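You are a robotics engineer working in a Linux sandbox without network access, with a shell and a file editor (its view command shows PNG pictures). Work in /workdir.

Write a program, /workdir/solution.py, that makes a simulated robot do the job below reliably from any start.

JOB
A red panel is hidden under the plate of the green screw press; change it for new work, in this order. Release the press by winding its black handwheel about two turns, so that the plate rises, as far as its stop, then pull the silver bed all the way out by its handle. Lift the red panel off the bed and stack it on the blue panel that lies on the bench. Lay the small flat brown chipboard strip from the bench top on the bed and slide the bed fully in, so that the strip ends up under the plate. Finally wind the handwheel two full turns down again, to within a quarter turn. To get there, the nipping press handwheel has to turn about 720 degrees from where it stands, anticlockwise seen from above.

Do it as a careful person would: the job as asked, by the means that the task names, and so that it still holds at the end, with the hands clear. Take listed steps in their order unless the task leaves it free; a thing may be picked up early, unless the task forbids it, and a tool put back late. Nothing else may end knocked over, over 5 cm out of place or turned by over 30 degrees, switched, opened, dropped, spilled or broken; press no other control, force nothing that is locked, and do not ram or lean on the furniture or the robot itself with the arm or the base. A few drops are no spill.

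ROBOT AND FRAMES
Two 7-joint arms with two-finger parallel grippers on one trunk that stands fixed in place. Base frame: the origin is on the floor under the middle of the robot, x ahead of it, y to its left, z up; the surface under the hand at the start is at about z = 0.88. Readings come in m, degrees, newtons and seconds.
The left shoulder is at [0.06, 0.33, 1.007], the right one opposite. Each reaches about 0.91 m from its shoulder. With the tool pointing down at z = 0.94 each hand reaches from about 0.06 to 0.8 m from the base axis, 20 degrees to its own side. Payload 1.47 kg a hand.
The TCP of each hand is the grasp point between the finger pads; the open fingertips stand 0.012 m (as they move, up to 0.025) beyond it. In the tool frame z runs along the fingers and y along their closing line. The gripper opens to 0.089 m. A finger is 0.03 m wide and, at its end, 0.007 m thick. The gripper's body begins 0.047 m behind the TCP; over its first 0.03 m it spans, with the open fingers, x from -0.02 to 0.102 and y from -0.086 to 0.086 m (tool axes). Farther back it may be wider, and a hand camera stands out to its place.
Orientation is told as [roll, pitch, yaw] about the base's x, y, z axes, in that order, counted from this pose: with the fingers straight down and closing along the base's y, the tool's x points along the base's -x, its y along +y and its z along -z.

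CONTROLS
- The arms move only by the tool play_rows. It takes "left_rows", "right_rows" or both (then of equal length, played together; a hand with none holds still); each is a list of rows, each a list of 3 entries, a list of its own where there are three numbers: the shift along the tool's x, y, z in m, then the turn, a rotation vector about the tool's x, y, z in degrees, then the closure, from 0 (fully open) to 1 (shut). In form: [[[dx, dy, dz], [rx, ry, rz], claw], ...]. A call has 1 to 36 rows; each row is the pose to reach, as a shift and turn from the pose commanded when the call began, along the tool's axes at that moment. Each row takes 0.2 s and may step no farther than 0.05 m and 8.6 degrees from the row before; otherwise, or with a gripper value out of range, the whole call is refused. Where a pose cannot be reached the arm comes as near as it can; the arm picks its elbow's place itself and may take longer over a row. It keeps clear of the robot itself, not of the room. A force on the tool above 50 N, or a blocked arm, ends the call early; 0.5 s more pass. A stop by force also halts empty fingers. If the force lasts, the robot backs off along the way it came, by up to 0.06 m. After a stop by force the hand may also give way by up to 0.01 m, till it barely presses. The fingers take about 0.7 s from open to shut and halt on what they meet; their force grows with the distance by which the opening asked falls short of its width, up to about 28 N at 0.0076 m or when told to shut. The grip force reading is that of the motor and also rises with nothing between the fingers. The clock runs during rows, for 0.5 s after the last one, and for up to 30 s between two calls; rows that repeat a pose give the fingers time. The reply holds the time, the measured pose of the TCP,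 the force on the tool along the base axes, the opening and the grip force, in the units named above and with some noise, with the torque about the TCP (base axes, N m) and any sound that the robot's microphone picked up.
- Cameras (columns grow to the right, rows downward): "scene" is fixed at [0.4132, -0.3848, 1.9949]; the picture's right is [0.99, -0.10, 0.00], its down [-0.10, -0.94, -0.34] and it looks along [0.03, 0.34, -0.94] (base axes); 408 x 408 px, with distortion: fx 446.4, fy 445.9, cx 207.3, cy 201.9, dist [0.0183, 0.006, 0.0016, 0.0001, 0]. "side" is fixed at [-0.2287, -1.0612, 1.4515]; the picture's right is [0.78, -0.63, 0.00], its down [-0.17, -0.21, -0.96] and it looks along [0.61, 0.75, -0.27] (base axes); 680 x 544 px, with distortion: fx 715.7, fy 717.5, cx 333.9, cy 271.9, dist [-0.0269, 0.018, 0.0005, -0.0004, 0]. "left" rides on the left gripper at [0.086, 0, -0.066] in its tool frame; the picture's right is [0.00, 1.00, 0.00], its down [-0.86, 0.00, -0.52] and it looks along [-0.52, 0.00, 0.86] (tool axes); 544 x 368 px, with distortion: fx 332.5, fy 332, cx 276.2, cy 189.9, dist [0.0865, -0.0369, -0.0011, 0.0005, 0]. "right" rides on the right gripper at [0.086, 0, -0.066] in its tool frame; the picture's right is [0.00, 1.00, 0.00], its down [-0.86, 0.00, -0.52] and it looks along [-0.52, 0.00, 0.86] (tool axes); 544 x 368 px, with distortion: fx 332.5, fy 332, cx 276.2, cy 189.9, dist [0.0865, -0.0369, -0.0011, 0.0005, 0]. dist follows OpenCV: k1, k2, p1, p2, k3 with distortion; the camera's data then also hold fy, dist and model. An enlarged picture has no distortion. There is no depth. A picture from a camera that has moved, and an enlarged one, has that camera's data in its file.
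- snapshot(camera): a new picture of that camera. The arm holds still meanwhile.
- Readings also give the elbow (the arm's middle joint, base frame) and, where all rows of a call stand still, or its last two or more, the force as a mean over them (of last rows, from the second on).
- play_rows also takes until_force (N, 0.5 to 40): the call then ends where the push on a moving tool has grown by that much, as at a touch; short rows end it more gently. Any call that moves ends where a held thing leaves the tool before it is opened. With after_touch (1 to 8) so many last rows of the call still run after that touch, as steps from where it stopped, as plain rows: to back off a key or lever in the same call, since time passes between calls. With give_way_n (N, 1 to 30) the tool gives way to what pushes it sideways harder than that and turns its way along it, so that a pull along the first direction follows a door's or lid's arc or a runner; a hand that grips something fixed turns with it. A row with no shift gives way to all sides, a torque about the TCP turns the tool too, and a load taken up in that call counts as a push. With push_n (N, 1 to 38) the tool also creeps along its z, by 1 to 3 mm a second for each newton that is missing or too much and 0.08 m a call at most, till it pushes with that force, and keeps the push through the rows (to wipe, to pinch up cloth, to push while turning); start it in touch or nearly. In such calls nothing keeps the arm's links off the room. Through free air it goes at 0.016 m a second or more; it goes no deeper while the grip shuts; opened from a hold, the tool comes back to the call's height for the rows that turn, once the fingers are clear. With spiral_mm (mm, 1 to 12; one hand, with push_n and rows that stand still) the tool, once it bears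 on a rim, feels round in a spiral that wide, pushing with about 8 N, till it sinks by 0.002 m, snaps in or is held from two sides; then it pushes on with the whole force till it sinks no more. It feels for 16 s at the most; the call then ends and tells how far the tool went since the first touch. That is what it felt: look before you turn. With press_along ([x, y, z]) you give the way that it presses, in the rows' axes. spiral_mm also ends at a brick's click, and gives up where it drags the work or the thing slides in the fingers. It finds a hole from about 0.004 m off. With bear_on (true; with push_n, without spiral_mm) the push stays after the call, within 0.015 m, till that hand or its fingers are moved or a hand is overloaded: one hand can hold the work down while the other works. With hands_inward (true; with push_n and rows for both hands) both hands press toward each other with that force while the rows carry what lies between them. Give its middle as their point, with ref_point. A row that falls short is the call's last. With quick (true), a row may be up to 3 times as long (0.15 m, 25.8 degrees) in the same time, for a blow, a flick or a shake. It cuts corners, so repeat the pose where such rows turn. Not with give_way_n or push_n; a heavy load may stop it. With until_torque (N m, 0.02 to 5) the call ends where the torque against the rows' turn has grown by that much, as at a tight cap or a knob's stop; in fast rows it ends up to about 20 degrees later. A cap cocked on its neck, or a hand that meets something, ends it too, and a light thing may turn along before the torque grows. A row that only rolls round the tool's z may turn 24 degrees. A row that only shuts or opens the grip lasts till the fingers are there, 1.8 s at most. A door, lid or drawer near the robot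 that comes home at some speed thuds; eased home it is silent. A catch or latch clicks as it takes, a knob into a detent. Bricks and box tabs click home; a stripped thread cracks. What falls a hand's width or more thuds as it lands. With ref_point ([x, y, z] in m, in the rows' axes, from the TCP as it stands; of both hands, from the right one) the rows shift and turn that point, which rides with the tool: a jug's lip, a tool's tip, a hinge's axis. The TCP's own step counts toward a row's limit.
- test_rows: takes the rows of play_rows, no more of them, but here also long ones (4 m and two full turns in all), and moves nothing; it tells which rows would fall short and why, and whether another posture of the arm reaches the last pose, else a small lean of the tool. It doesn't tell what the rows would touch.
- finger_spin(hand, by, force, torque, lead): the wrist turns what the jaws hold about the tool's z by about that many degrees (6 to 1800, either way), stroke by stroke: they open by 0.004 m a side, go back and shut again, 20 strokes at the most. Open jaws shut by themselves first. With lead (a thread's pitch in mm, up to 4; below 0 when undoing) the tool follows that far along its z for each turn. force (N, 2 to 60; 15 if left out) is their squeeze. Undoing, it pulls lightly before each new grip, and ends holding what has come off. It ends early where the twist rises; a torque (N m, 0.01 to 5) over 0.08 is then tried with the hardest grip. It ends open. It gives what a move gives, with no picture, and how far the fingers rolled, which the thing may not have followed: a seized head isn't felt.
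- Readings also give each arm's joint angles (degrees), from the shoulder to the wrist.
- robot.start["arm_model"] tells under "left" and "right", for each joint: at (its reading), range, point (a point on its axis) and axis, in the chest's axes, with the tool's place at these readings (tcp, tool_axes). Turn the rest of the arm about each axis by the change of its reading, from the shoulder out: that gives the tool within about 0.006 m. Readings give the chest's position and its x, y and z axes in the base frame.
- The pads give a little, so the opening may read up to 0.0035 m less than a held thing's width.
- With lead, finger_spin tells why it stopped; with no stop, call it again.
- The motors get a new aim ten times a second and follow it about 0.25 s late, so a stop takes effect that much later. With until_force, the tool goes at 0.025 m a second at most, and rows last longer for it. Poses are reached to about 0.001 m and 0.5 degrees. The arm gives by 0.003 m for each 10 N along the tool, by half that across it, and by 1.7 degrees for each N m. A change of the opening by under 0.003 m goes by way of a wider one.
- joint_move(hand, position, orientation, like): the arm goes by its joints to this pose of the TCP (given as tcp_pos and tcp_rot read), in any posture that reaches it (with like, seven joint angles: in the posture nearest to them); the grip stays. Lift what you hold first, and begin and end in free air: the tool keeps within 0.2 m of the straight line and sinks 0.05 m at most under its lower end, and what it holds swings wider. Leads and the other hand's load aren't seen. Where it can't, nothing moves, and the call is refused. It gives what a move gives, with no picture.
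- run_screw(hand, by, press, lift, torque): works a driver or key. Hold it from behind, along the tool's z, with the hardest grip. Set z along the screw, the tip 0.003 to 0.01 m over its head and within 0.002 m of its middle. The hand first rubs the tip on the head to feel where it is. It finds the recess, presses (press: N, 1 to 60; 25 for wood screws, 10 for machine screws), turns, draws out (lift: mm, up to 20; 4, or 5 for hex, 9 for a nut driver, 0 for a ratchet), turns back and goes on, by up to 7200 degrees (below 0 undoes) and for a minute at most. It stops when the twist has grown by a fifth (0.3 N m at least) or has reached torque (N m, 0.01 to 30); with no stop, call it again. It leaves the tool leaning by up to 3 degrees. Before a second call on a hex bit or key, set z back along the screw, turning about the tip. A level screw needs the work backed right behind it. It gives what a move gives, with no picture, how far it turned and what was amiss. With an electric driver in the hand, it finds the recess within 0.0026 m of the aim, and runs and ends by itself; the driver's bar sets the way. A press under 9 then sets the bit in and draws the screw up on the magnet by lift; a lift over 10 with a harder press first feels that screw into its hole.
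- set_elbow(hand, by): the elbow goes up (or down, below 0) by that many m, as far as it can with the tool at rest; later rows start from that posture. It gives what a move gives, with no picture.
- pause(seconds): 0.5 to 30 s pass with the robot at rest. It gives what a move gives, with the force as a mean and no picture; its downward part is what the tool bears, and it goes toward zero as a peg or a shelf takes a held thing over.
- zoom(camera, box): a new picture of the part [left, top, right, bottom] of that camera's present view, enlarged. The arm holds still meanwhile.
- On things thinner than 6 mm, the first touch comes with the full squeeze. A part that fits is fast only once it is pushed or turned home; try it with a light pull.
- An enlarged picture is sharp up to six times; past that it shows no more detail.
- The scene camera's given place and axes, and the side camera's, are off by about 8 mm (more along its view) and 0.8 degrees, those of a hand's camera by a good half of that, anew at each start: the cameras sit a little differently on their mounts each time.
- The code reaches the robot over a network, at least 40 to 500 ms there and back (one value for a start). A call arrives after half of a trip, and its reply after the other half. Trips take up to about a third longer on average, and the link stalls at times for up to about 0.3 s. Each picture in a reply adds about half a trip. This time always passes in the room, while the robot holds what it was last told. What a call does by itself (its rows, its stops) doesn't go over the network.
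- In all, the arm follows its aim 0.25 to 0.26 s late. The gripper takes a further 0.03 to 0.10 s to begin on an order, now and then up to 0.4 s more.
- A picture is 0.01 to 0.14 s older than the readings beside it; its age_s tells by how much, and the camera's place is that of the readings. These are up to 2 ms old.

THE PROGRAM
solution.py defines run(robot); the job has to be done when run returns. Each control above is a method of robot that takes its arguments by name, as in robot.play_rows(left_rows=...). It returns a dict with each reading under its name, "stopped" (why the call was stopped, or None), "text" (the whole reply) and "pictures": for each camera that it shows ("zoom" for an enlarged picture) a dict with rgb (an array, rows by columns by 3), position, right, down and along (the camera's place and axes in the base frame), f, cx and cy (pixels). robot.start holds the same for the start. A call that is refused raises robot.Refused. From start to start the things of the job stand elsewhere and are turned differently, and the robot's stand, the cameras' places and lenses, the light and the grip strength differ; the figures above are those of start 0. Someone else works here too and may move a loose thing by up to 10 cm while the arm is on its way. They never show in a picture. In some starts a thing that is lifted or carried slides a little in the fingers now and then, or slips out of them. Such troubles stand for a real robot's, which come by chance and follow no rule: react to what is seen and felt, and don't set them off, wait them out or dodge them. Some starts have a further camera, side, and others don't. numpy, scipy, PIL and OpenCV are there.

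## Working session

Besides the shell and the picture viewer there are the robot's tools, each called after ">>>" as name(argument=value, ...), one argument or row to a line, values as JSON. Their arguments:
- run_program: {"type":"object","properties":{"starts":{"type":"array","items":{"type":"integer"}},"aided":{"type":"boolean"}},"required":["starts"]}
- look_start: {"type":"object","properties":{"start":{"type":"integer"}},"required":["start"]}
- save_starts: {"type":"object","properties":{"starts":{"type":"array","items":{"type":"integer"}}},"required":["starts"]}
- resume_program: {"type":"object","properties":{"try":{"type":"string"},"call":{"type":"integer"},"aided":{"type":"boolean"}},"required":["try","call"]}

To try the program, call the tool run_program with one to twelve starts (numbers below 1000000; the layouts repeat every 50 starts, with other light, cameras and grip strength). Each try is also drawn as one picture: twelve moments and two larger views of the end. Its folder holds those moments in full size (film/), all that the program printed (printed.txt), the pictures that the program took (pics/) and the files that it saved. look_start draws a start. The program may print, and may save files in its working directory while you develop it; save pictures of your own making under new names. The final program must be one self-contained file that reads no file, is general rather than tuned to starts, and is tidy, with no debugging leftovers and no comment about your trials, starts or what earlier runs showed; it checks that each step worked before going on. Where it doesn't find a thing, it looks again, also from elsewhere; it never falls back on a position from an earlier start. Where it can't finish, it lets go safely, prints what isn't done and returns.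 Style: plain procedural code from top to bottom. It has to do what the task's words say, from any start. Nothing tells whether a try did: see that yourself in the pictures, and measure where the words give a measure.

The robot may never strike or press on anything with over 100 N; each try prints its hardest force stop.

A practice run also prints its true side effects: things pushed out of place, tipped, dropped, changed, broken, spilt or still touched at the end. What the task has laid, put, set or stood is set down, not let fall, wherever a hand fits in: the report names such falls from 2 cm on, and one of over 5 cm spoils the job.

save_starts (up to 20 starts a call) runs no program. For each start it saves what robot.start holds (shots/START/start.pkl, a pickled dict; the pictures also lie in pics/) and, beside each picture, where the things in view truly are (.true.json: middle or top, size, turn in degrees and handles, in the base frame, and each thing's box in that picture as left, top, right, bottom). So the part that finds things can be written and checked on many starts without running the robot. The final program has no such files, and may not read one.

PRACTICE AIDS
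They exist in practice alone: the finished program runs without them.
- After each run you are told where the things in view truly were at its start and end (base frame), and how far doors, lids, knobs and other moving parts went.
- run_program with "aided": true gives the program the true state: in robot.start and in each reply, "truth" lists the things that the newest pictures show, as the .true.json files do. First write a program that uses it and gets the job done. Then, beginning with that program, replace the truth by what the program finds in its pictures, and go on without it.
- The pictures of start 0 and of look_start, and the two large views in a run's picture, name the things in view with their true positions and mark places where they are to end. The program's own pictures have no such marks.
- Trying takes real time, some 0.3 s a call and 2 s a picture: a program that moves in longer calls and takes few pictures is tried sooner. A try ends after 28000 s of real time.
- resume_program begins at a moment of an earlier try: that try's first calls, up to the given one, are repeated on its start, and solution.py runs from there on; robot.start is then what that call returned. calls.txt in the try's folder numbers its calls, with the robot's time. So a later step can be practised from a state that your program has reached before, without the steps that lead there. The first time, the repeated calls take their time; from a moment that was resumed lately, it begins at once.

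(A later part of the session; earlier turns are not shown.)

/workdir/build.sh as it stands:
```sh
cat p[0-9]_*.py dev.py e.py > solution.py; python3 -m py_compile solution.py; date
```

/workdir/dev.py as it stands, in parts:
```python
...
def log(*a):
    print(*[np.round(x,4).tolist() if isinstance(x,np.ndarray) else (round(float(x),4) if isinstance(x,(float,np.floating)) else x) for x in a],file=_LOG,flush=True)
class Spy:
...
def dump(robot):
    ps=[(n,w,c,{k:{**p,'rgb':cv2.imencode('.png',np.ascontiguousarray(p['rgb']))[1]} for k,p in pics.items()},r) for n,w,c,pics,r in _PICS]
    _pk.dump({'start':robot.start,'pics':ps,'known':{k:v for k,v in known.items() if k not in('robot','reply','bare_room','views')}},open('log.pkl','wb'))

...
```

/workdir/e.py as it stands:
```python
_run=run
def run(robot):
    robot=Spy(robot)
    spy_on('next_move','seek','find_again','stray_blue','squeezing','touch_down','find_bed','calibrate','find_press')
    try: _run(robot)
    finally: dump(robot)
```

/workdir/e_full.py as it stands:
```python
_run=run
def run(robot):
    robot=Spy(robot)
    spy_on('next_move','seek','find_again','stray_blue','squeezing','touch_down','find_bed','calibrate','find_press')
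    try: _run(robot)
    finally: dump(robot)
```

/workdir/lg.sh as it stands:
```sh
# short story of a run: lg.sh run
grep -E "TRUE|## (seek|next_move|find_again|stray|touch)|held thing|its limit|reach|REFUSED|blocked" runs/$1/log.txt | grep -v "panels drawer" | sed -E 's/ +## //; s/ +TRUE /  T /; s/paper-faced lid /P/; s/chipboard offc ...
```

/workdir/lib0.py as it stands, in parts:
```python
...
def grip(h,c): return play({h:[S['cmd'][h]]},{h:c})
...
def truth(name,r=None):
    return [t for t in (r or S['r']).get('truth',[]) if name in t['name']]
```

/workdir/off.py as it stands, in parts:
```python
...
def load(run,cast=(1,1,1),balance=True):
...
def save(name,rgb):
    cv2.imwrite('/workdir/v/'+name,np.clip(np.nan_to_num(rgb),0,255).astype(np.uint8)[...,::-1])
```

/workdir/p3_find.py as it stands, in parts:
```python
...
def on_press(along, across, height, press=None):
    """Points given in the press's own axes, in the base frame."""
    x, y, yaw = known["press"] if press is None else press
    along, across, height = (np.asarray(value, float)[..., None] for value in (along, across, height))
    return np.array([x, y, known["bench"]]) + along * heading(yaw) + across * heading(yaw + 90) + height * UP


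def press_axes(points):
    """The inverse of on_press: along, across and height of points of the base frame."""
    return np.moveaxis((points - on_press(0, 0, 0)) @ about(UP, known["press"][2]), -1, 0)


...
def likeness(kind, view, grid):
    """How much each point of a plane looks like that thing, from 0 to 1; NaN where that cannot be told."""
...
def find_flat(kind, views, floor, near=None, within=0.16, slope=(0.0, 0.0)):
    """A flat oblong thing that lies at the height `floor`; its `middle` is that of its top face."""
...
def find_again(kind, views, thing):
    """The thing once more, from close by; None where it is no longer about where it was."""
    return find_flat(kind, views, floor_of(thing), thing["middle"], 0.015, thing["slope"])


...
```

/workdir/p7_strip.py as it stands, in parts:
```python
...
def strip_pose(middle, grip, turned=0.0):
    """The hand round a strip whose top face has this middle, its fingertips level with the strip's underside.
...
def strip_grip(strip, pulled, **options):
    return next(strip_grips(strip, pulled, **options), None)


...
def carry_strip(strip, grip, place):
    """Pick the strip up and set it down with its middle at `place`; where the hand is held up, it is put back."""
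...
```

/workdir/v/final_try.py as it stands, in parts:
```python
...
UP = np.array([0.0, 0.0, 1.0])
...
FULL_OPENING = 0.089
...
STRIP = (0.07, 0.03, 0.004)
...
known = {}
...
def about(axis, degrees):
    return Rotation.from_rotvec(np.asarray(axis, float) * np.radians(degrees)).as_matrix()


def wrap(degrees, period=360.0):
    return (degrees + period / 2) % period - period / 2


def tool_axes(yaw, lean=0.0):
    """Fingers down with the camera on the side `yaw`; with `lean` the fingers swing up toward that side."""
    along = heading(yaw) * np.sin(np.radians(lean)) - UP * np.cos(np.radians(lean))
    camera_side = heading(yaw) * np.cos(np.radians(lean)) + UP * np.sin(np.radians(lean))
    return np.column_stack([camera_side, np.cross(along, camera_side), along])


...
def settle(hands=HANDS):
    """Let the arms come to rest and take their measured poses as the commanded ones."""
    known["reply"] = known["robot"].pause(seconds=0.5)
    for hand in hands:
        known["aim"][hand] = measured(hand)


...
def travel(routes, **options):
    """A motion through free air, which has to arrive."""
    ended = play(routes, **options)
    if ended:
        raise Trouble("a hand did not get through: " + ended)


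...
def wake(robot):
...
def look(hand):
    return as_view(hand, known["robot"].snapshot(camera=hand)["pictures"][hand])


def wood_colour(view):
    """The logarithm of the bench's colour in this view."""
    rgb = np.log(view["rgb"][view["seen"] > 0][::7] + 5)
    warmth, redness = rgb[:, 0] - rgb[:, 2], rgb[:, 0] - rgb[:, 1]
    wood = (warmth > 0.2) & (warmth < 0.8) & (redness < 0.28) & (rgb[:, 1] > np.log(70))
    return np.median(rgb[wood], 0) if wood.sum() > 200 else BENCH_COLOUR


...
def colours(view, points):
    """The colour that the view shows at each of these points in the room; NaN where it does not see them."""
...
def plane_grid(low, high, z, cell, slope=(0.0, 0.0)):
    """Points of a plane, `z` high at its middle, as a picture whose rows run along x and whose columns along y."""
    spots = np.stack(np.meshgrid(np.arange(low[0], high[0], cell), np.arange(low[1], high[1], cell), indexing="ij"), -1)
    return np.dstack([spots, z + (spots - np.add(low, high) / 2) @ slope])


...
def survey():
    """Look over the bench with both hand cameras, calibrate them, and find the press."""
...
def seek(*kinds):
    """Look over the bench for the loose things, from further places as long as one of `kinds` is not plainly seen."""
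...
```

```bash
cd /workdir && for s in 77 105 108; do echo == $s; grep -E "## seek|seek>settle" runs/025_start$s/log.txt | sed -E 's/ slope=\([^)]*\)//g; s/middle=//g; s/\.([0-9]{3})[0-9]/.\1/g; s/yaw=(-?[0-9]+)\.[0-9]+/\1/g; s/ clear=/ c/g; s/ share=/ s/g' | awk '/settle/{n++; next} {print n, substr($0,6,190); n=0}'; done
```

```text
== 77
2 seek 14.7s -> {blue={[0.508,-0.114,0.889] -86 c0.964 s1.000} red=None strip={[0.315,0.386,0.883] -20 c0.992 s0.688}}
2 seek 13.3s -> {blue={[0.508,-0.114,0.889] -86 c0.978 s1.000} red=None strip={[0.316,0.386,0.883] -19 c0.998 s0.750}}
1 seek 10.1s -> {blue={[0.508,-0.114,0.889] -86 c1.000 s0.470} red={[0.595,-0.029,0.931] 89 c1.000 s0.649} strip={[0.388,0.292,0.883] -80 c0.303 s1.000}}
1 seek 7.3s -> {blue={[0.508,-0.114,0.889] -86 c1.000 s0.463} red={[0.331,-0.180,0.889] -89 c0.999 s1.000} strip={[0.316,0.386,0.883] -20 c1.000 s0.521}}
1 seek 6.7s -> {blue={[0.508,-0.114,0.889] -86 c0.818 s1.000} red={[0.330,-0.180,0.889] -89 c1.000 s1.000} strip=None}
1 seek 8.7s -> {blue=None red={[0.508,-0.115,0.899] -87 c0.949 s1.000} strip=None}
2 seek 13.8s -> {blue=None red={[0.508,-0.115,0.899] -87 c0.999 s0.463} strip={[0.316,0.386,0.883] -20 c1.000 s0.750}}
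4 seek 24.8s -> {blue=None red={[0.508,-0.115,0.899] -87 c0.998 s0.463} strip={[0.357,0.306,0.883] -38 c0.461 s0.938}}
1 seek 9.0s -> {blue=None red={[0.508,-0.115,0.899] -87 c0.998 s0.463} strip={[0.596,-0.029,0.925] -89 c0.999 s0.958}}
1 seek 7.1s -> {blue=None red={[0.508,-0.115,0.899] -87 c0.811 s1.000} strip=None}
1 seek 7.2s -> {blue=None red={[0.508,-0.115,0.899] -87 c0.812 s1.000} strip=None}
== 105
3 seek 20.2s -> {blue={[0.446,-0.106,0.889] -13 c0.998 s0.903} red=None strip={[0.395,0.455,0.883] -40 c0.957 s0.667}}
3 seek 20.3s -> {blue={[0.446,-0.106,0.889] -13 c0.999 s0.918} red=None strip={[0.395,0.455,0.883] -40 c0.970 s0.688}}
1 seek 8.6s -> {blue={[0.446,-0.106,0.889] -13 c0.998 s0.813} red={[0.644,0.020,0.931] -89 c1.000 s0.649} strip=None}
1 seek 5.4s -> {blue={[0.446,-0.106,0.889] -13 c0.998 s0.799} red={[0.431,0.171,0.889] 44 c1.000 s1.000} strip=None}
1 seek 5.7s -> {blue={[0.446,-0.106,0.889] -13 c0.997 s0.903} red={[0.431,0.171,0.889] 44 c1.000 s1.000} strip={[0.436,0.342,0.883] -82 c0.301 s1.000}}
1 seek 9.6s -> {blue=None red={[0.445,-0.106,0.899] -14 c1.000 s0.888} strip={[0.436,0.343,0.883] -81 c0.302 s1.000}}
3 seek 17.6s -> {blue=None red={[0.445,-0.106,0.899] -13 c1.000 s0.799} strip={[0.395,0.455,0.883] -40 c0.992 s0.729}}
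1 seek 8.0s -> {blue=None red={[0.445,-0.106,0.899] -14 c1.000 s0.806} strip={[0.643,0.018,0.925] -89 c0.995 s1.000}}
1 seek 9.7s -> {blue=None red={[0.445,-0.106,0.899] -13 c1.000 s0.896} strip=None}
1 seek 9.2s -> {blue=None red={[0.445,-0.106,0.899] -13 c1.000 s0.910} strip=None}
== 108
1 seek 8.7s -> {blue={[0.407,-0.358,0.889] -44 c0.998 s0.933} red=None strip={[0.567,0.074,0.883] -65 c0.913 s0.750}}
1 seek 8.7s -> {blue={[0.407,-0.358,0.889] -44 c0.998 s0.910} red=None strip={[0.567,0.074,0.883] -66 c0.919 s0.667}}
1 seek 10.8s -> {blue={[0.407,-0.358,0.889] -44 c0.998 s0.910} red=None strip={[0.567,0.074,0.883] -66 c0.892 s0.729}}
1 seek 8.2s -> {blue={[0.407,-0.358,0.889] -44 c0.998 s0.925} red=None strip={[0.538,0.073,0.883] -65 c0.902 s0.833}}
1 seek 7.2s -> {blue={[0.407,-0.358,0.889] -44 c0.998 s0.910} red=None strip={[0.453,0.393,0.883] -65 c1.000 s1.000}}
1 seek 7.3s -> {blue={[0.407,-0.358,0.889] -44 c0.999 s0.933} red={[0.596,0.02,0.931] 89 c1.000 s0.657} strip={[0.453,0.393,0.883] -65 c1.000 s1.000}}
2 seek 10.3s -> {blue=None red={[0.410,-0.358,0.899] -43 c0.845 s0.993} strip={[0.453,0.394,0.883] -65 c0.993 s1.000}}
3 seek 15.9s -> {blue={[0.35,-0.406,0.889] -50 c0.988 s0.582} red={[0.410,-0.357,0.899] -43 c0.875 s0.978} strip={[0.453,0.393,0.883] -65 c0.997 s1.000}}
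1 seek 7.1s -> {blue=None red={[0.350,-0.408,0.899] -50 c1.000 s0.679} strip={[0.453,0.393,0.883] -65 c0.996 s1.000}}
1 seek 7.1s -> {blue=None red={[0.350,-0.408,0.899] -50 c1.000 s0.687} strip={[0.453,0.393,0.883] -65 c0.999 s1.000}}
1 seek 6.2s -> {blue=None red={[0.350,-0.408,0.899] -50 c1.000 s0.687} strip={[0.597,0.020,0.925] 89 c0.997 s1.000}}
1 seek 8.4s -> {blue=None red={[0.35,-0.408,0.899] -50 c1.000 s0.679} strip={[0.388,0.341,0.883] -82 c0.303 s1.000}}
1 seek 7.8s -> {blue=None red={[0.35,-0.408,0.899] -50 c1.000 s0.694} strip={[0.388,0.342,0.883] -81 c0.310 s0.979}}
```

```bash
cd /workdir && sh lg.sh 025_start77 | grep -E "  T S|find_again|touch" | tail -9 | cut -c1-140; cat > t22.py <<'EOF'
from off import *
d,V=load('025_start77'); b=known['balance']; known.update(d['known']); known['balance']=b; known['pulled']=.15
idx=[i for i,v in enumerate(V) if 'lay_strip' in v['who']]
print([(i,V[i]['n'],V[i]['who'],V[i]['camera']) for i in idx])
L=[V[i] for i in idx if V[i]['camera']=='left']
ims=[]
for v in L[2:9]:
    g=plane_grid((0.28,0.22),(0.44,0.40),0.883,0.001)
    a=colours(v,g); l=likeness('strip',v,g)
    ims.append(np.vstack([a[::-1,::-1],np.dstack([l[::-1,::-1]*255]*3)]))
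save('s77.png',np.hstack(ims))
EOF
python3 t22.py
```

```text
find_again 0.3s -> {[0.330,-0.181,0.889] -89 slope=(-0.000,-0.000) c1.000 s0.940}
find_again 0.3s -> {[0.330,-0.181,0.889] -89 slope=(-0.000,-0.000) c1.000 s0.940}
find_again 0.2s -> {[0.315,0.387,0.883] -19 slope=(0.000,0.000) c1.000 s1.000}
touch_down 0.0s -> -0.000
  T S [0.357, 0.307, 0.882] -128.0 0
find_again 0.3s -> {[0.357,0.307,0.883] -38 slope=(0.000,0.000) c0.347 s1.000}
touch_down 0.0s -> -0.000
touch_down 0.0s -> 0.004
  T S [0.597, -0.03, 0.925] -180.0 0
[(45, 149, 'lay_strip>slide_bed>read_bed>look', 'right'), (46, 157, 'lay_strip>slide_bed>read_bed>look', 'right'), (47, 160, 'lay_strip>seek>look', 'left'), (48, 161, 'lay_strip>seek>look', 'right'), (49, 164, 'lay_strip>seek>look', 'left'), (50, 165, 'lay_strip>seek>look', 'right'), (51, 168, 'lay_strip>carry_strip>hover>look', 'left'), (52, 179, 'lay_strip>seek>look', 'left'), (53, 180, 'lay_strip>seek>look', 'right'), (54, 183, 'lay_strip>seek>look', 'left'), (55, 184, 'lay_strip>seek>look', 'right'), (56, 187, 'lay_strip>seek>look', 'left'), (57, 188, 'lay_strip>seek>look', 'right'), (58, 191, 'lay_strip>seek>look', 'left'), (59, 192, 'lay_strip>seek>look', 'right'), (60, 195, 'lay_strip>carry_strip>hover>look', 'left'), (61, 209, 'lay_strip>seek>look', 'left'), (62, 210, 'lay_strip>seek>look', 'right')]
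```

View /workdir/v/s77.png

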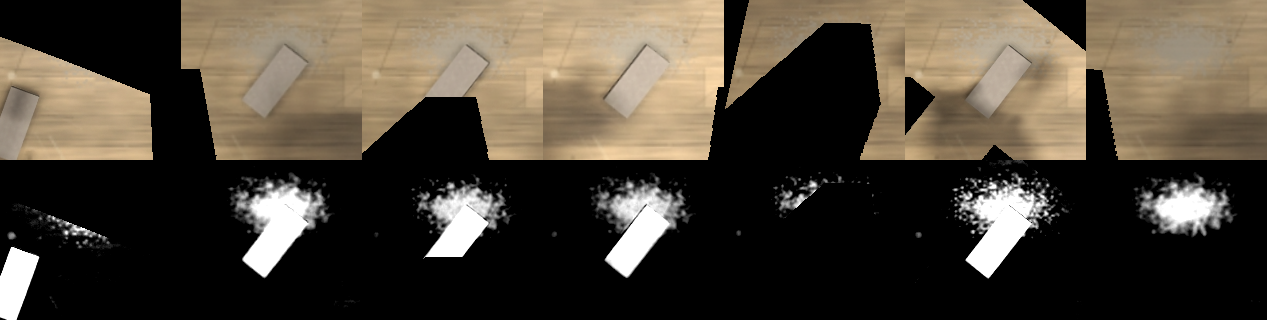

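```bash
cd /workdir && cat t16.py | head -40; cat > t23.py <<'EOF'
from off import *
runs=sorted(os.path.basename(os.path.dirname(f)) for f in glob.glob('/workdir/runs/02[145]_*/log.pkl'))
out=[]
for run in runs:
    d,V=load(run); b=known['balance']; known.update(d['known']); known['balance']=b; known['pulled']=0
    row=run+' '
    for v in V:
        if 'pull_bed_out>seek' not in v['who'] or v['camera']!='left': continue
        t=[t for t in v['truth'] if 'offcut' in t['name']]
        w=wood_colour(v)
        def feat(p):
            c=np.log(colours(v,p)+5)-w; c=c[np.isfinite(c[...,0])]
            if len(c)<20: return None
            r,g,b=c.T; return np.c_[r-g,b-(r+g)/2,g]
        gp=plane_grid((-.008,-.012),(.008,.012),0,.001)+on_press(-.357,.322,0)
        fs=feat(gp)
        row+=' stain '+(str(np.round(np.median(fs,0),3))+str(np.round(fs.std(0),3)) if fs is not None else '-')
        if t:
            c=np.array(t[0]['centre']); g=plane_grid((-.01,-.028),(.01,.028),0,.001)@about(UP,t[0]['yaw']).T+c
            f=feat(g); row+=' strip '+(str(np.round(np.median(f,0),3))+str(np.round(f.std(0),3)) if f is not None else '-')
        break
    print(row)
EOF
python3 t23.py
```

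```text
from off import *
from multiprocessing import Pool
import re
src=open('p3_find.py').read(); s=src[src.index('def find_peg'):src.index('def likeness')].replace('def find_peg','def peg2').replace('return angles[scores.argmax()] if scores.max() > 0.4 else None','b=angles[scores.argmax()]; return b,scores.max(),scores[np.abs(wrap(angles-b))>25].max()'); exec(s)
def one(arg):
    run,cast=arg
    d,V=load(run,cast)
    known.update({k:d['known'][k] for k in('mount','bench','press')})
    P=[]
    for v in V:
        if 'read_wheel' in v['who']:
            b,s1,s2=peg2(v); t=[t['now'] for t in v['truth'] if 'handwheel' in t['name']]
            if t: P.append((wrap(b-(719.6-t[0])),s1,s2))
    P=np.array(P); out=f'{run} peg err {P[:,0].min():.0f}..{P[:,0].max():.0f} s {P[:,1].min():.2f}/{P[:,2].max():.2f} |'
    S=[i for i,v in enumerate(V[:-1]) if 'seek' in v['who'] and v['camera']=='left' and v['position'][2]>1.25 and abs(v['position'][1]-.21)<.03]
    for i in (S[:1]+S[-2:] if len(S)>2 else S):
        vs=V[i:i+2]; T=vs[0]['truth']+vs[1]['truth']
        b=[t['now'] for t in T if t['name']=='nipping press bed']; known['pulled']=b[0] if b else 0
        for k in('blue','red','strip'): known.pop(k,None)
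        for k in('blue','red','strip'):
            f=find_lying(k,vs)
            if f:
                known[k]=f
                c=[np.linalg.norm(np.array(t['centre'])+[0,0,f['size'][2]/2]-f['middle']) for t in T if ('offcut' if k=='strip' else 'lid panel') in t['name']]
                out+=f" {k[0]}{certainty(f):.2f}/{min(c,default=1)*1000:.0f}"
        out+=' |'
    return out
runs=sorted(os.path.basename(r) for r in glob.glob('runs/'+sys.argv[1]))
cast=eval(sys.argv[2])
with Pool(2) as P:
    for s in P.imap(one,[(r,cast) for r in runs]): print(s,flush=True)
021_start51  stain [-0.063  0.126  0.038][0.006 0.007 0.007] strip [-0.059  0.163  0.092][0.004 0.004 0.011]
021_start52  stain [-0.063  0.141  0.061][0.004 0.006 0.007] strip [-0.058  0.176  0.018][0.004 0.003 0.022]
021_start53  stain [-0.065  0.161  0.066][0.005 0.006 0.006] strip [-0.037  0.169 -0.429][0.006 0.005 0.013]
021_start55  stain [-0.068  0.139  0.063][0.004 0.007 0.006] strip -
021_start58  stain [-0.069  0.153  0.053][0.005 0.009 0.008] strip [-0.061  0.181 -0.037][0.028 0.051 0.481]
021_start59  stain [-0.06   0.136  0.023][0.005 0.008 0.01 ] strip [-0.055  0.176  0.059][0.004 0.003 0.014]
021_start60  stain [-0.069  0.15   0.095][0.004 0.007 0.008] strip [-0.047  0.163 -0.369][0.005 0.005 0.045]
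021_start61  stain [-0.071  0.161  0.088][0.005 0.007 0.009] strip [-0.064  0.198  0.07 ][0.004 0.005 0.016]
021_start62  stain [-0.063  0.14   0.07 ][0.004 0.009 0.018] strip [-0.058  0.176  0.074][0.004 0.003 0.012]
021_start63  stain [-0.061  0.131  0.074][0.003 0.008 0.023] strip [-0.056  0.166  0.066][0.003 0.003 0.011]
021_start66  stain [-0.067  0.146  0.078][0.006 0.007 0.007] strip [-0.06   0.18   0.093][0.004 0.003 0.014]
021_start68  stain [-0.065  0.17   0.051][0.004 0.012 0.063] strip [-0.061  0.17   0.036][0.004 0.003 0.019]
024_start54  stain [-0.063  0.128  0.015][0.004 0.006 0.011] strip [-0.044  0.139 -0.366][0.009 0.011 0.119]
024_start56  stain [-0.062  0.142  0.086][0.006 0.011 0.009] strip [-0.058  0.177  0.031][0.004 0.004 0.028]
024_start57  stain [-0.062  0.144  0.072][0.005 0.008 0.006] strip [-0.059  0.181  0.064][0.004 0.003 0.013]
024_start61  stain [-0.063  0.163  0.084][0.005 0.006 0.008] strip [-0.058  0.198  0.058][0.005 0.006 0.018]
024_start64  stain [-0.065  0.13   0.009][0.005 0.011 0.019] strip [-0.058  0.167  0.073][0.004 0.003 0.01 ]
024_start65  stain [-0.071  0.131  0.068][0.004 0.009 0.008] strip [-0.063  0.166  0.059][0.006 0.004 0.029]
024_start67  stain [-0.065  0.132  0.078][0.005 0.008 0.007] strip [-0.058  0.164 -0.028][0.004 0.003 0.047]
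024_start69  stain [-0.061  0.128  0.07 ][0.003 0.007 0.006] strip [-0.067  0.168  0.112][0.014 0.007 0.017]
024_start70  stain [-0.068  0.148  0.066][0.005 0.006 0.007] strip [-0.058  0.179 -0.037][0.005 0.008 0.065]
024_start71  stain [-0.065  0.14   0.075][0.005 0.008 0.007] strip [-0.058  0.172 -0.064][0.004 0.006 0.067]
024_start72  stain [-0.069  0.147  0.065][0.005 0.007 0.006] strip [-0.064  0.181  0.01 ][0.004 0.004 0.012]
024_start73  stain [-0.063  0.135  0.052][0.004 0.005 0.006] strip [-0.059  0.168  0.023][0.004 0.004 0.017]
025_start100  stain [-0.07   0.133  0.056][0.006 0.011 0.008] strip [-0.065  0.169  0.078][0.004 0.004 0.015]
025_start101  stain [-0.064  0.149  0.028][0.004 0.008 0.007] strip [-0.062  0.187  0.087][0.004 0.004 0.012]
025_start103  stain [-0.064  0.156  0.078][0.004 0.007 0.006] strip [-0.04   0.167 -0.362][0.005 0.005 0.012]
025_start105  stain [-0.07   0.132  0.087][0.005 0.008 0.007] strip [-0.066  0.169  0.044][0.002 0.002 0.009]
025_start108  stain [-0.068  0.153  0.062][0.005 0.01  0.008] strip [-0.058  0.185 -0.057][0.026 0.046 0.46 ]
025_start109  stain [-0.063  0.125  0.009][0.005 0.009 0.012] strip [-0.06   0.163  0.059][0.005 0.003 0.014]
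025_start110  stain [-0.082  0.142  0.082][0.007 0.006 0.007] strip [ 0.002  0.125 -0.438][0.006 0.005 0.056]
025_start74  stain [-0.062  0.145  0.051][0.004 0.006 0.005] strip [-0.053  0.175 -0.047][0.005 0.008 0.067]
025_start76  stain [-0.072  0.142  0.078][0.007 0.011 0.01 ] strip [-0.067  0.181  0.035][0.004 0.004 0.03 ]
025_start77  stain [-0.062  0.146  0.08 ][0.005 0.007 0.007] strip [-0.056  0.181  0.046][0.003 0.002 0.01 ]
025_start78  stain [-0.066  0.156  0.089][0.005 0.007 0.007] strip [-0.061  0.192  0.097][0.004 0.004 0.012]
025_start79  stain [-0.067  0.153  0.071][0.006 0.01  0.007] strip [-0.058  0.178 -0.044][0.005 0.008 0.079]
```

```bash
cd /workdir; cat > e_stain.py <<'EOF'
def run(robot):
    robot=Spy(robot); wake(robot)
    def true_strip():
        t=[v for k,v in robot.truth.items() if 'offcut' in k][0][-1]
        return dict(middle=np.r_[t['centre'][:2],known['bench']+STRIP[2]],yaw=wrap(t['yaw']+90,180),size=STRIP,slope=(0,0),clear=1,share=1)
    T={}
    def route(strip,grip,place):
        turn=T['turn']
        if abs(grip['yaw']+turn+20)>100: turn-=np.sign(turn)*180
        return [strip_pose(strip['middle']+.02*UP,grip),strip_pose(place+.02*UP,grip,turn)]
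    globals().update(find_again=lambda k,v,t:true_strip(),strip_route=route)
    def pictures():
        for along, y, height, lean in ((-0.30, 0.21, 0.33, 22), (-0.37, 0.15, 0.24, 25), (-0.30, 0.37, 0.27, 15)):
            x, _, z = on_press(along, 0, height)
            travel({'left': [(np.array([x, y, z]), tool_axes(0, lean), FULL_OPENING)]}); settle(); look('left')
    try:
        survey(); seek('blue','strip'); pictures()
        for da,dc,yaw in ((0,0,90),(0,0,45),(0,0,0),(0.012,0,90),(-0.014,0.01,80),(0,0.025,90),(0.025,-0.015,-30),(0,-0.025,0),(0.03,0,90),(0,-0.12,30)):
            strip=true_strip(); T['turn']=wrap(yaw-strip['yaw'],180)
            carry_strip(strip,strip_grip(strip,0.0,hands=['left']),on_press(-.357+da,.322+dc,STRIP[2]))
            pictures()
    finally: dump(robot)
EOF
cp e_stain.py e.py; sh build.sh
```

```text
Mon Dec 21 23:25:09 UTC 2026
```

>>> run_program(
  starts=[74,54,103],
  aided=true,
)

```text
start 74: the program ran to its end; ended at 362 s after 243 calls; force stops 0; side effects: none; picture: runs/026_start74/film.png
truly, at the start (base frame, m): nipping press handwheel middle [0.783, -0.03, 1.146], turned to 719.6 degrees (shut 0.0, open 1080.0); nipping press bed middle [0.757, -0.03, 0.917], slid to 0.0 (shut 0.0, open 0.15); paper-faced lid panel middle [0.464, -0.245, 0.885], turned -113.0 degrees; chipboard offcut middle [0.392, 0.218, 0.882], turned -42.0 degrees
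truly, at the end (base frame, m): nipping press handwheel middle [0.783, -0.03, 1.146], turned to 719.6 degrees (shut 0.0, open 1080.0); nipping press bed middle [0.757, -0.03, 0.917], slid to 0.0 (shut 0.0, open 0.15); paper-faced lid panel middle [0.464, -0.245, 0.885], turned -113.0 degrees; chipboard offcut middle [0.439, 0.174, 0.882], turned -60.0 degrees; foil press dial middle [0.728, 0.412, 1.108], turned to -60.0 degrees (shut -60.0, open 60.0); foil press switch middle [0.733, 0.335, 1.108], turned to -8.0 degrees (shut -8.0, open 8.0); hot foil head middle [0.795, 0.374, 1.008], slid to -0.0 (shut 0.0, open 0.04); foil press bed middle [0.757, 0.38, 0.917], slid to 0.0 (shut 0.0, open 0.15); foil press lever middle [0.83, 0.283, 1.26], turned to -0.0 degrees (shut 0.0, open 60.0); steel glue dish middle [0.72, 0.565, 0.887], turned -90.0 degrees; paper-faced lid panel middle [0.764, 0.19, 0.885], turned 0.0 degrees; sanding block middle [0.67, -0.47, 0.895], turned 0.0 degrees
truly, parts that move: nipping press handwheel turns from 0 (shut) to 1080 (open) degrees: 719.6 at the start, 719.6 to 719.6 on the way, 719.6 at the end; nipping press bed slides from 0 (shut) to 150 (open) mm: 0 at the start, 0 to 0 on the way, 0 at the end; foil press switch turns from -8 (shut) to 8 (open) degrees: -8 at the start, -8 to -8 on the way, -8 at the end; foil press dial turns from -60 (shut) to 60 (open) degrees: -60 at the start, -60 to -60 on the way, -60 at the end; foil press lever turns from 0 (shut) to 60 (open) degrees: -0 at the start, -0 to -0 on the way, -0 at the end; hot foil head slides from 0 (shut) to 40 (open) mm: -0 at the start, -0 to -0 on the way, -0 at the end; panels drawer slides from 0 (shut) to 340 (open) mm: 0 at the start, 0 to 0 on the way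, 0 at the end; nipping press platen slides from 0 (shut) to 27 (open) mm: 18 at the start, 18 to 18 on the way, 18 at the end

start 54: the program ran to its end; ended at 387 s after 243 calls; force stops 0; side effects: none; picture: runs/026_start54/film.png
truly, at the start (base frame, m): nipping press handwheel middle [0.733, 0.07, 1.146], turned to 719.6 degrees (shut 0.0, open 1080.0); nipping press bed middle [0.707, 0.07, 0.917], slid to 0.0 (shut 0.0, open 0.15); paper-faced lid panel middle [0.367, -0.096, 0.885], turned 49.0 degrees; chipboard offcut middle [0.317, 0.244, 0.882], turned 7.0 degrees
truly, at the end (base frame, m): nipping press handwheel middle [0.733, 0.07, 1.146], turned to 719.6 degrees (shut 0.0, open 1080.0); nipping press bed middle [0.707, 0.07, 0.917], slid to 0.0 (shut 0.0, open 0.15); paper-faced lid panel middle [0.367, -0.096, 0.885], turned 49.0 degrees; chipboard offcut middle [0.388, 0.273, 0.882], turned 120.0 degrees; foil press switch middle [0.683, 0.435, 1.108], turned to -8.0 degrees (shut -8.0, open 8.0); foil press dial middle [0.678, 0.512, 1.108], turned to -60.0 degrees (shut -60.0, open 60.0); paper-faced lid panel middle [0.584, 0.29, 0.885], turned 0.0 degrees; hot foil head middle [0.745, 0.474, 1.008], slid to -0.0 (shut 0.0, open 0.04); foil press lever middle [0.78, 0.383, 1.26], turned to -0.0 degrees (shut 0.0, open 60.0); foil press bed middle [0.707, 0.48, 0.917], slid to 0.0 (shut 0.0, open 0.15); sanding block middle [0.62, -0.37, 0.895], turned 0.0 degrees; empty tape core middle [0.595, -0.48, 0.889], turned -90.0 degrees; paste brush middle [0.68, -0.285, 0.888], turned 0.0 degrees
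truly, parts that move: nipping press handwheel turns from 0 (shut) to 1080 (open) degrees: 719.6 at the start, 719.6 to 719.6 on the way, 719.6 at the end; nipping press bed slides from 0 (shut) to 150 (open) mm: 0 at the start, 0 to 0 on the way, 0 at the end; foil press switch turns from -8 (shut) to 8 (open) degrees: -8 at the start, -8 to -8 on the way, -8 at the end; foil press dial turns from -60 (shut) to 60 (open) degrees: -60 at the start, -60 to -60 on the way, -60 at the end; foil press lever turns from 0 (shut) to 60 (open) degrees: -0 at the start, -0 to -0 on the way, -0 at the end; hot foil head slides from 0 (shut) to 40 (open) mm: -0 at the start, -0 to -0 on the way, -0 at the end; nipping press platen slides from 0 (shut) to 27 (open) mm: 18 at the start, 18 to 18 on the way, 18 at the end; tape drawer slides from 0 (shut) to 340 (open) mm: 0 at the start, 0 to 0 on the way, 0 at the end

start 103: the program ran to its end; ended at 327 s after 237 calls; force stops 0; side effects: none; picture: runs/026_start103/film.png
truly, at the start (base frame, m): nipping press handwheel middle [0.733, 0.02, 1.146], turned to 719.6 degrees (shut 0.0, open 1080.0); nipping press bed middle [0.707, 0.02, 0.917], slid to 0.0 (shut 0.0, open 0.15); paper-faced lid panel middle [0.745, 0.02, 0.927], turned -90.0 degrees; paper-faced lid panel middle [0.49, -0.169, 0.885], turned 115.0 degrees; chipboard offcut middle [0.286, 0.221, 0.882], turned -86.0 degrees
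truly, at the end (base frame, m): nipping press handwheel middle [0.733, 0.02, 1.146], turned to 719.6 degrees (shut 0.0, open 1080.0); nipping press bed middle [0.707, 0.02, 0.917], slid to 0.0 (shut 0.0, open 0.15); paper-faced lid panel middle [0.745, 0.02, 0.927], turned -90.0 degrees; paper-faced lid panel middle [0.49, -0.169, 0.885], turned 115.0 degrees; chipboard offcut middle [0.39, 0.218, 0.882], turned -60.0 degrees; foil press switch middle [0.683, 0.385, 1.108], turned to -8.0 degrees (shut -8.0, open 8.0); foil press dial middle [0.678, 0.462, 1.108], turned to -60.0 degrees (shut -60.0, open 60.0); hot foil head middle [0.745, 0.424, 1.008], slid to -0.0 (shut 0.0, open 0.04); paper-faced lid panel middle [0.611, 0.24, 0.885], turned 0.0 degrees; foil press bed middle [0.707, 0.43, 0.917], slid to 0.0 (shut 0.0, open 0.15); foil press lever middle [0.78, 0.333, 1.26], turned to -0.0 degrees (shut 0.0, open 60.0); jelly glue cube middle [0.61, 0.615, 0.896], turned -90.0 degrees; sanding block middle [0.62, -0.42, 0.895], turned 0.0 degrees; jelly glue cube middle [0.67, 0.615, 0.896], turned -82.0 degrees; steel glue dish middle [0.67, 0.615, 0.887], turned -90.0 degrees; paste brush middle [0.68, -0.335, 0.888], turned 0.0 degrees
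truly, parts that move: nipping press handwheel turns from 0 (shut) to 1080 (open) degrees: 719.6 at the start, 719.6 to 719.6 on the way, 719.6 at the end; nipping press bed slides from 0 (shut) to 150 (open) mm: 0 at the start, 0 to 0 on the way, 0 at the end; foil press switch turns from -8 (shut) to 8 (open) degrees: -8 at the start, -8 to -8 on the way, -8 at the end; foil press dial turns from -60 (shut) to 60 (open) degrees: -60 at the start, -60 to -60 on the way, -60 at the end; foil press lever turns from 0 (shut) to 60 (open) degrees: -0 at the start, -0 to -0 on the way, -0 at the end; hot foil head slides from 0 (shut) to 40 (open) mm: -0 at the start, -0 to -0 on the way, -0 at the end; foil press bed slides from 0 (shut) to 150 (open) mm: 0 at the start, 0 to 0 on the way, 0 at the end; nipping press platen slides from 0 (shut) to 27 (open) mm: 18 at the start, 18 to 18 on the way, 18 at the end
```

```bash
cd /workdir && cp e_full.py e.py && cat > t24.py <<'EOF'
# strip on the stain: t24.py [pic]
from off import *
from multiprocessing import Pool
def cases(run):
    d,V=load(run); b=known['balance']; known.update(d['known']); known['balance']=b; known['pulled']=0
    P=[v for v in V if 'pictures' in v['who'] or 'hover' in v['who']]
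    out=[]
    for i in range(0,len(P),4):
        g=P[i:i+4]; t=[t for v in g for t in v['truth'] if 'offcut' in t['name']][0]
        out.append((g[:3],g[3] if len(g)>3 else None,np.array(t['centre']),t['yaw']+90))
    return out
def show(f,c,yaw):
    return '       -        ' if not f else f"c{f['clear']:.2f} s{f['share']:.1f} {np.linalg.norm((f['middle']-c)[:2])*1000:3.0f}/{wrap(f['yaw']-yaw,180):3.0f}"
def one(run):
    L=[]; ims=[]
    for vs,h,c,yaw in cases(run):
        r=[find_flat('strip',vs[:n],known['bench']) for n in(1,2,3)]
        t=dict(middle=np.r_[c[:2]+[.002,-.002],known['bench']+.004],size=STRIP,slope=(0,0))
        L.append(f"{run[-3:]} {np.round(press_axes(c)[:2],3)} {wrap(yaw,180):4.0f} "+' | '.join(show(f,c,yaw) for f in r)+' || '+(show(find_again('strip',[h],t),c,yaw) if h else ''))
        g=plane_grid(c[:2]-.06,c[:2]+.06,known['bench']+.004,0.001)
        if h: ims.append(np.vstack([colours(v,g)[::-1,::-1] for v in(vs[0],h)]))
    return L,np.hstack(ims)
if __name__=='__main__':
    with Pool(2) as P: R=P.map(one,['026_start74','026_start54','026_start103'])
    for L,_ in R: print('\n'.join(L))
    save('stain.png',np.vstack([r[1] for r in R]))
EOF
time python3 t24.py
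```

```text
t74 [-0.404  0.247]   48 c0.99 s1.0   1/  0 | c1.00 s1.0   1/  0 | c1.00 s1.0   1/  0 || c0.99 s0.9   0/  1
t74 [-0.356  0.322]  -90 c0.69 s1.0   0/  1 | c0.72 s1.0   1/  0 | c0.69 s1.0   0/  0 || c0.71 s1.0   1/  0
t74 [-0.357  0.324]   45 c0.57 s1.0   1/ -0 | c0.61 s1.0   1/ -0 | c0.61 s1.0   1/ -0 || c0.59 s0.9   1/ -0
t74 [-0.358  0.322]    0 c0.58 s1.0   1/  0 | c0.63 s1.0   1/  1 | c0.61 s1.0   1/  0 || c0.56 s0.9   1/ -0
t74 [-0.343  0.324]  -90 c0.40 s1.0   1/  0 | c0.44 s1.0   1/  0 | c0.41 s1.0   1/  0 || c0.44 s1.0   2/  0
t74 [-0.37   0.332]   80 c0.34 s1.0   1/ -0 | c0.43 s1.0   1/ -0 | c0.42 s1.0   1/ -0 || c0.34 s1.0   1/ -0
t74 [-0.356  0.347]   89 c0.73 s0.8   1/  1 | c0.78 s0.8   1/  1 | c0.45 s1.0   1/  1 || c0.33 s1.0   1/  1
t74 [-0.334  0.307]  -30 c0.73 s0.9   1/ -0 | c0.75 s0.9   1/ -0 | c0.74 s0.9   1/ -0 || c0.51 s1.0   1/  0
t74 [-0.358  0.296]    0 c0.66 s1.0   1/ -0 | c0.70 s1.0   1/ -0 | c0.69 s1.0   1/ -0 || c0.69 s0.9   1/ -0
t74 [-0.328  0.321]  -90 c0.42 s1.0   1/ -0 | c0.53 s1.0   1/  0 | c0.50 s1.0   1/  0 || c0.48 s1.0   1/ -0
t74 [-0.357  0.203]   30 c1.00 s1.0   1/ -0 | c1.00 s1.0   1/ -0 | c1.00 s1.0   1/ -0 || 
t54 [-0.429  0.172]  -83 c0.89 s1.0   1/ -0 | c0.94 s1.0   1/ -0 | c0.95 s1.0   1/ -0 || c0.99 s0.9   1/ -1
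t54 [-0.356  0.323]  -90 c0.74 s1.0   1/  0 | c0.76 s1.0   1/  0 | c0.76 s1.0   1/  0 || c0.71 s1.0   1/ -0
t54 [-0.356  0.323]   45 c0.43 s0.8   1/  0 | c0.66 s1.0   1/  0 | c0.65 s1.0   1/  0 || c0.58 s0.9   0/  0
t54 [-0.357  0.322]    0 c0.51 s0.7   2/ -0 | c0.68 s1.0   2/  0 | c0.69 s1.0   1/  1 || c0.66 s1.0   1/ -0
t54 [-0.344  0.321]  -90 c0.49 s1.0   1/  0 | c0.52 s1.0   1/  0 | c0.53 s1.0   1/  0 || c0.51 s1.0   1/  0
t54 [-0.37   0.331]   80 c0.40 s0.7   9/ 17 | c0.47 s0.9   1/ -0 | c0.49 s1.0   1/ -0 || c0.38 s1.0   1/  0
t54 [-0.357  0.346]  -90 c0.80 s0.8   2/ -0 | c0.83 s0.8   2/ -2 | c0.84 s0.8   1/ -1 ||        -        
t54 [-0.329  0.307]  -30 c0.34 s1.0   1/ -0 | c0.86 s0.8   2/ -0 | c0.38 s1.0   1/ -0 || c0.55 s1.0   1/  0
t54 [-0.357  0.296]    0 c0.58 s0.9   2/  1 | c0.70 s1.0   2/ -0 | c0.71 s1.0   2/  1 || c0.70 s0.9   1/ -0
t54 [-0.327  0.321]  -90 c0.55 s1.0   2/ -0 | c0.62 s1.0   2/  0 | c0.61 s1.0   2/  0 || c0.62 s1.0   2/  0
t54 [-0.358  0.201]   30 c0.99 s1.0   1/ -0 | c0.98 s1.0   1/ -0 | c0.99 s1.0   1/ -0 || 
103 [-0.461  0.201]    4 c1.00 s0.8   1/ -1 | c1.00 s0.8   1/ -1 | c0.99 s0.8   2/ -1 || c1.00 s0.8   1/ -1
103 [-0.358  0.319]  -90 c0.64 s1.0   1/  1 | c0.72 s1.0   1/  1 | c0.68 s1.0   1/  1 || c0.67 s1.0   0/  1
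103 [-0.354  0.324]   45 c0.52 s1.0   1/  0 | c0.58 s1.0   1/ -0 | c0.57 s1.0   1/  0 || c0.69 s1.0   1/ -0
103 [-0.357  0.323]    0 c0.54 s1.0   1/  0 | c0.60 s1.0   1/  0 | c0.59 s1.0   1/  0 || c0.54 s1.0   1/ -0
103 [-0.35   0.326]  -30 c0.57 s1.0   1/ -0 | c0.64 s1.0   2/ -0 | c0.63 s1.0   1/ -0 || c0.60 s1.0   1/ -0
103 [-0.37   0.333]   82 c0.35 s0.9   2/ -0 | c0.44 s1.0   2/ -0 | c0.41 s1.0   2/ -0 || c0.38 s1.0   1/ -0
103 [-0.357  0.347]  -90 c0.39 s0.9   2/  0 | c0.76 s0.8   2/  0 | c0.75 s0.8   2/  0 || c0.45 s1.0   1/  1
103 [-0.332  0.307]  -31        -         | c0.32 s1.0   2/  0 | c0.32 s1.0   2/  0 ||        -        
103 [-0.356  0.298]   -4 c0.60 s1.0   2/ -0 | c0.64 s1.0   2/ -0 | c0.65 s1.0   2/ -0 || c0.71 s1.0   1/ -0
103 [-0.326  0.322]  -90 c0.51 s1.0   2/  0 | c0.63 s1.0   2/  0 | c0.58 s1.0   2/  0 || c0.64 s1.0   1/  0
103 [-0.357  0.198]   30 c0.99 s1.0   1/  0 | c0.99 s1.0   1/  0 | c0.99 s1.0   1/  0 || Traceback (most recent call last):
  File "/workdir/t24.py", line 26, in <module>
    save('stain.png',np.vstack([r[1] for r in R]))
                     ~~~~~~~~~^^^^^^^^^^^^^^^^^^^
    return _nx.concatenate(arrs, 0, dtype=dtype, casting=casting)
           ~~~~~~~~~~~~~~~^^^^^^^^^^^^^^^^^^^^^^^^^^^^^^^^^^^^^^^
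ValueError: all the input array dimensions except for the concatenation axis must match exactly, but along dimension 1, the array at index 0 has size 1201 and the array at index 1 has size 1200

real	2m13.229s
user	3m21.319s
sys	0m4.402s
```

View /workdir/v/stain.png

```text
The path /workdir/v/stain.png does not exist. Please provide a valid path.
```

```bash
cd /workdir && cat > t25.py <<'EOF'
from t24 import *
rows=[]; C={}
for run in ['026_start74','026_start54','026_start103']:
    cs=cases(run); C[run]=(cs,{k:known[k] for k in('mount','bench','press','balance')})
    ims=[]
    for vs,h,c,yaw in cs[1:10]:
        g=plane_grid((-.06,-.06),(.0595,.0595),0,0.001)+np.r_[c[:2],known['bench']+.004]
        def grey(v):
            r,gg,b=np.moveaxis(np.log(colours(v,g)+5)-wood_colour(v),-1,0); return np.dstack([(b-(r+gg)/2)*1200]*3)[::-1,::-1]
        ims.append(np.vstack([colours(h,g)[::-1,::-1],grey(vs[0])]))
    rows.append(np.hstack(ims))
save('stain.png',np.vstack(rows))
pickle.dump(C,open('v/stain.pkl','wb'))
EOF
python3 t25.py
```

```text
(no output)
```

View /workdir/v/stain.png

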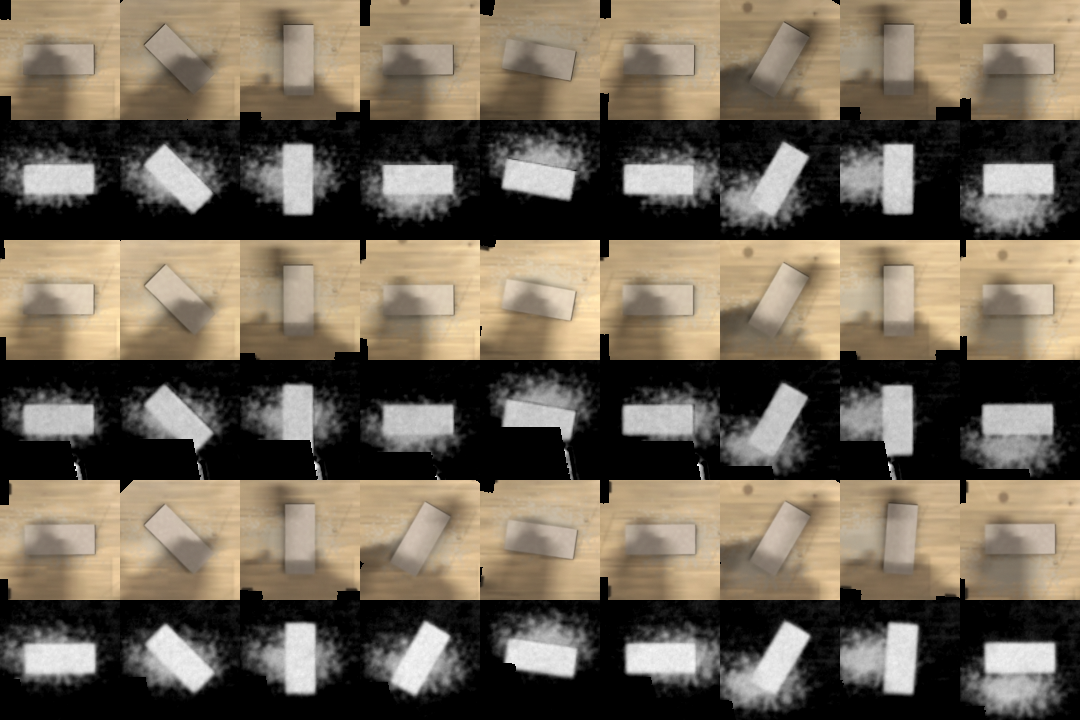

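```bash
cd /workdir && python3 - <<'EOF'
import re,glob,numpy as np
rows=[]
for f in sorted(glob.glob('runs/02[01345]_*/log.txt')+glob.glob('runs/019_*/log.txt')):
    L=open(f).read().split('\n')
    T=[np.array(eval(re.search(r'\[.*?\]',l).group(0))) for l in L if 'TRUE' in l]
    for l in L:
        if '## seek' in l or '## find_again' in l:
            for k,m,y,c,s in re.findall(r'(\w*)=?\{middle=(\[[^\]]*\]) yaw=(\S+)(?: slope=\S+)? clear=(\S+) share=([0-9.]+)',l):
                c=float(c); m=np.array(eval(m))
                if c<0.62:
                    e=min(np.linalg.norm((t-m)[:2]) for t in T)
                    rows.append((k or 'again',e<.006,c,float(s),f.split('/')[1],m.round(3).tolist()))
import collections
by=collections.defaultdict(list)
for k,ok,c,s,r,m in rows: by[k,ok].append((round(c,2),round(s,2),r[-8:].replace('start',''),m))
for k,v in by.items():
    v=sorted(v,reverse=not k[1]); seen=set(); u=[]
    for x in v:
        if x[2] not in seen: seen.add(x[2]); u.append(x)
    print(k,len(v),u[:7])
EOF
```

```text
('strip', np.True_) 16 [(0.31, 0.44, '_13', [0.405, 0.377, 0.884]), (0.32, 0.73, '_68', [0.426, 0.408, 0.884]), (0.46, 0.94, '_77', [0.358, 0.307, 0.883]), (0.46, 0.98, '_63', [0.404, 0.378, 0.884]), (0.59, 1.0, '_62', [0.434, 0.28, 0.884])]
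('strip', np.False_) 53 [(0.56, 0.73, '110', [0.662, 0.437, 0.884]), (0.5, 0.73, '_60', [0.663, 0.437, 0.884]), (0.34, 0.44, '_13', [0.691, 0.307, 0.884]), (0.34, 0.42, '_55', [0.652, -0.044, 0.884]), (0.33, 1.0, '103', [0.389, 0.341, 0.884]), (0.33, 1.0, '101', [0.389, 0.342, 0.884]), (0.33, 0.98, '_59', [0.442, 0.393, 0.884])]
('again', np.True_) 6 [(0.35, 0.92, '_13', [0.404, 0.376, 0.884]), (0.35, 1.0, '_77', [0.357, 0.307, 0.883]), (0.36, 0.98, '_63', [0.404, 0.377, 0.884]), (0.41, 0.98, '_68', [0.426, 0.408, 0.884]), (0.62, 1.0, '_69', [0.564, 0.023, 0.926])]
('again', np.False_) 2 [(0.49, 0.95, '_51', [0.37, -0.329, 0.9]), (0.42, 0.93, '_64', [0.344, -0.227, 0.898])]
('red', np.True_) 1 [(0.6, 0.64, '110', [0.645, -0.131, 0.932])]
```

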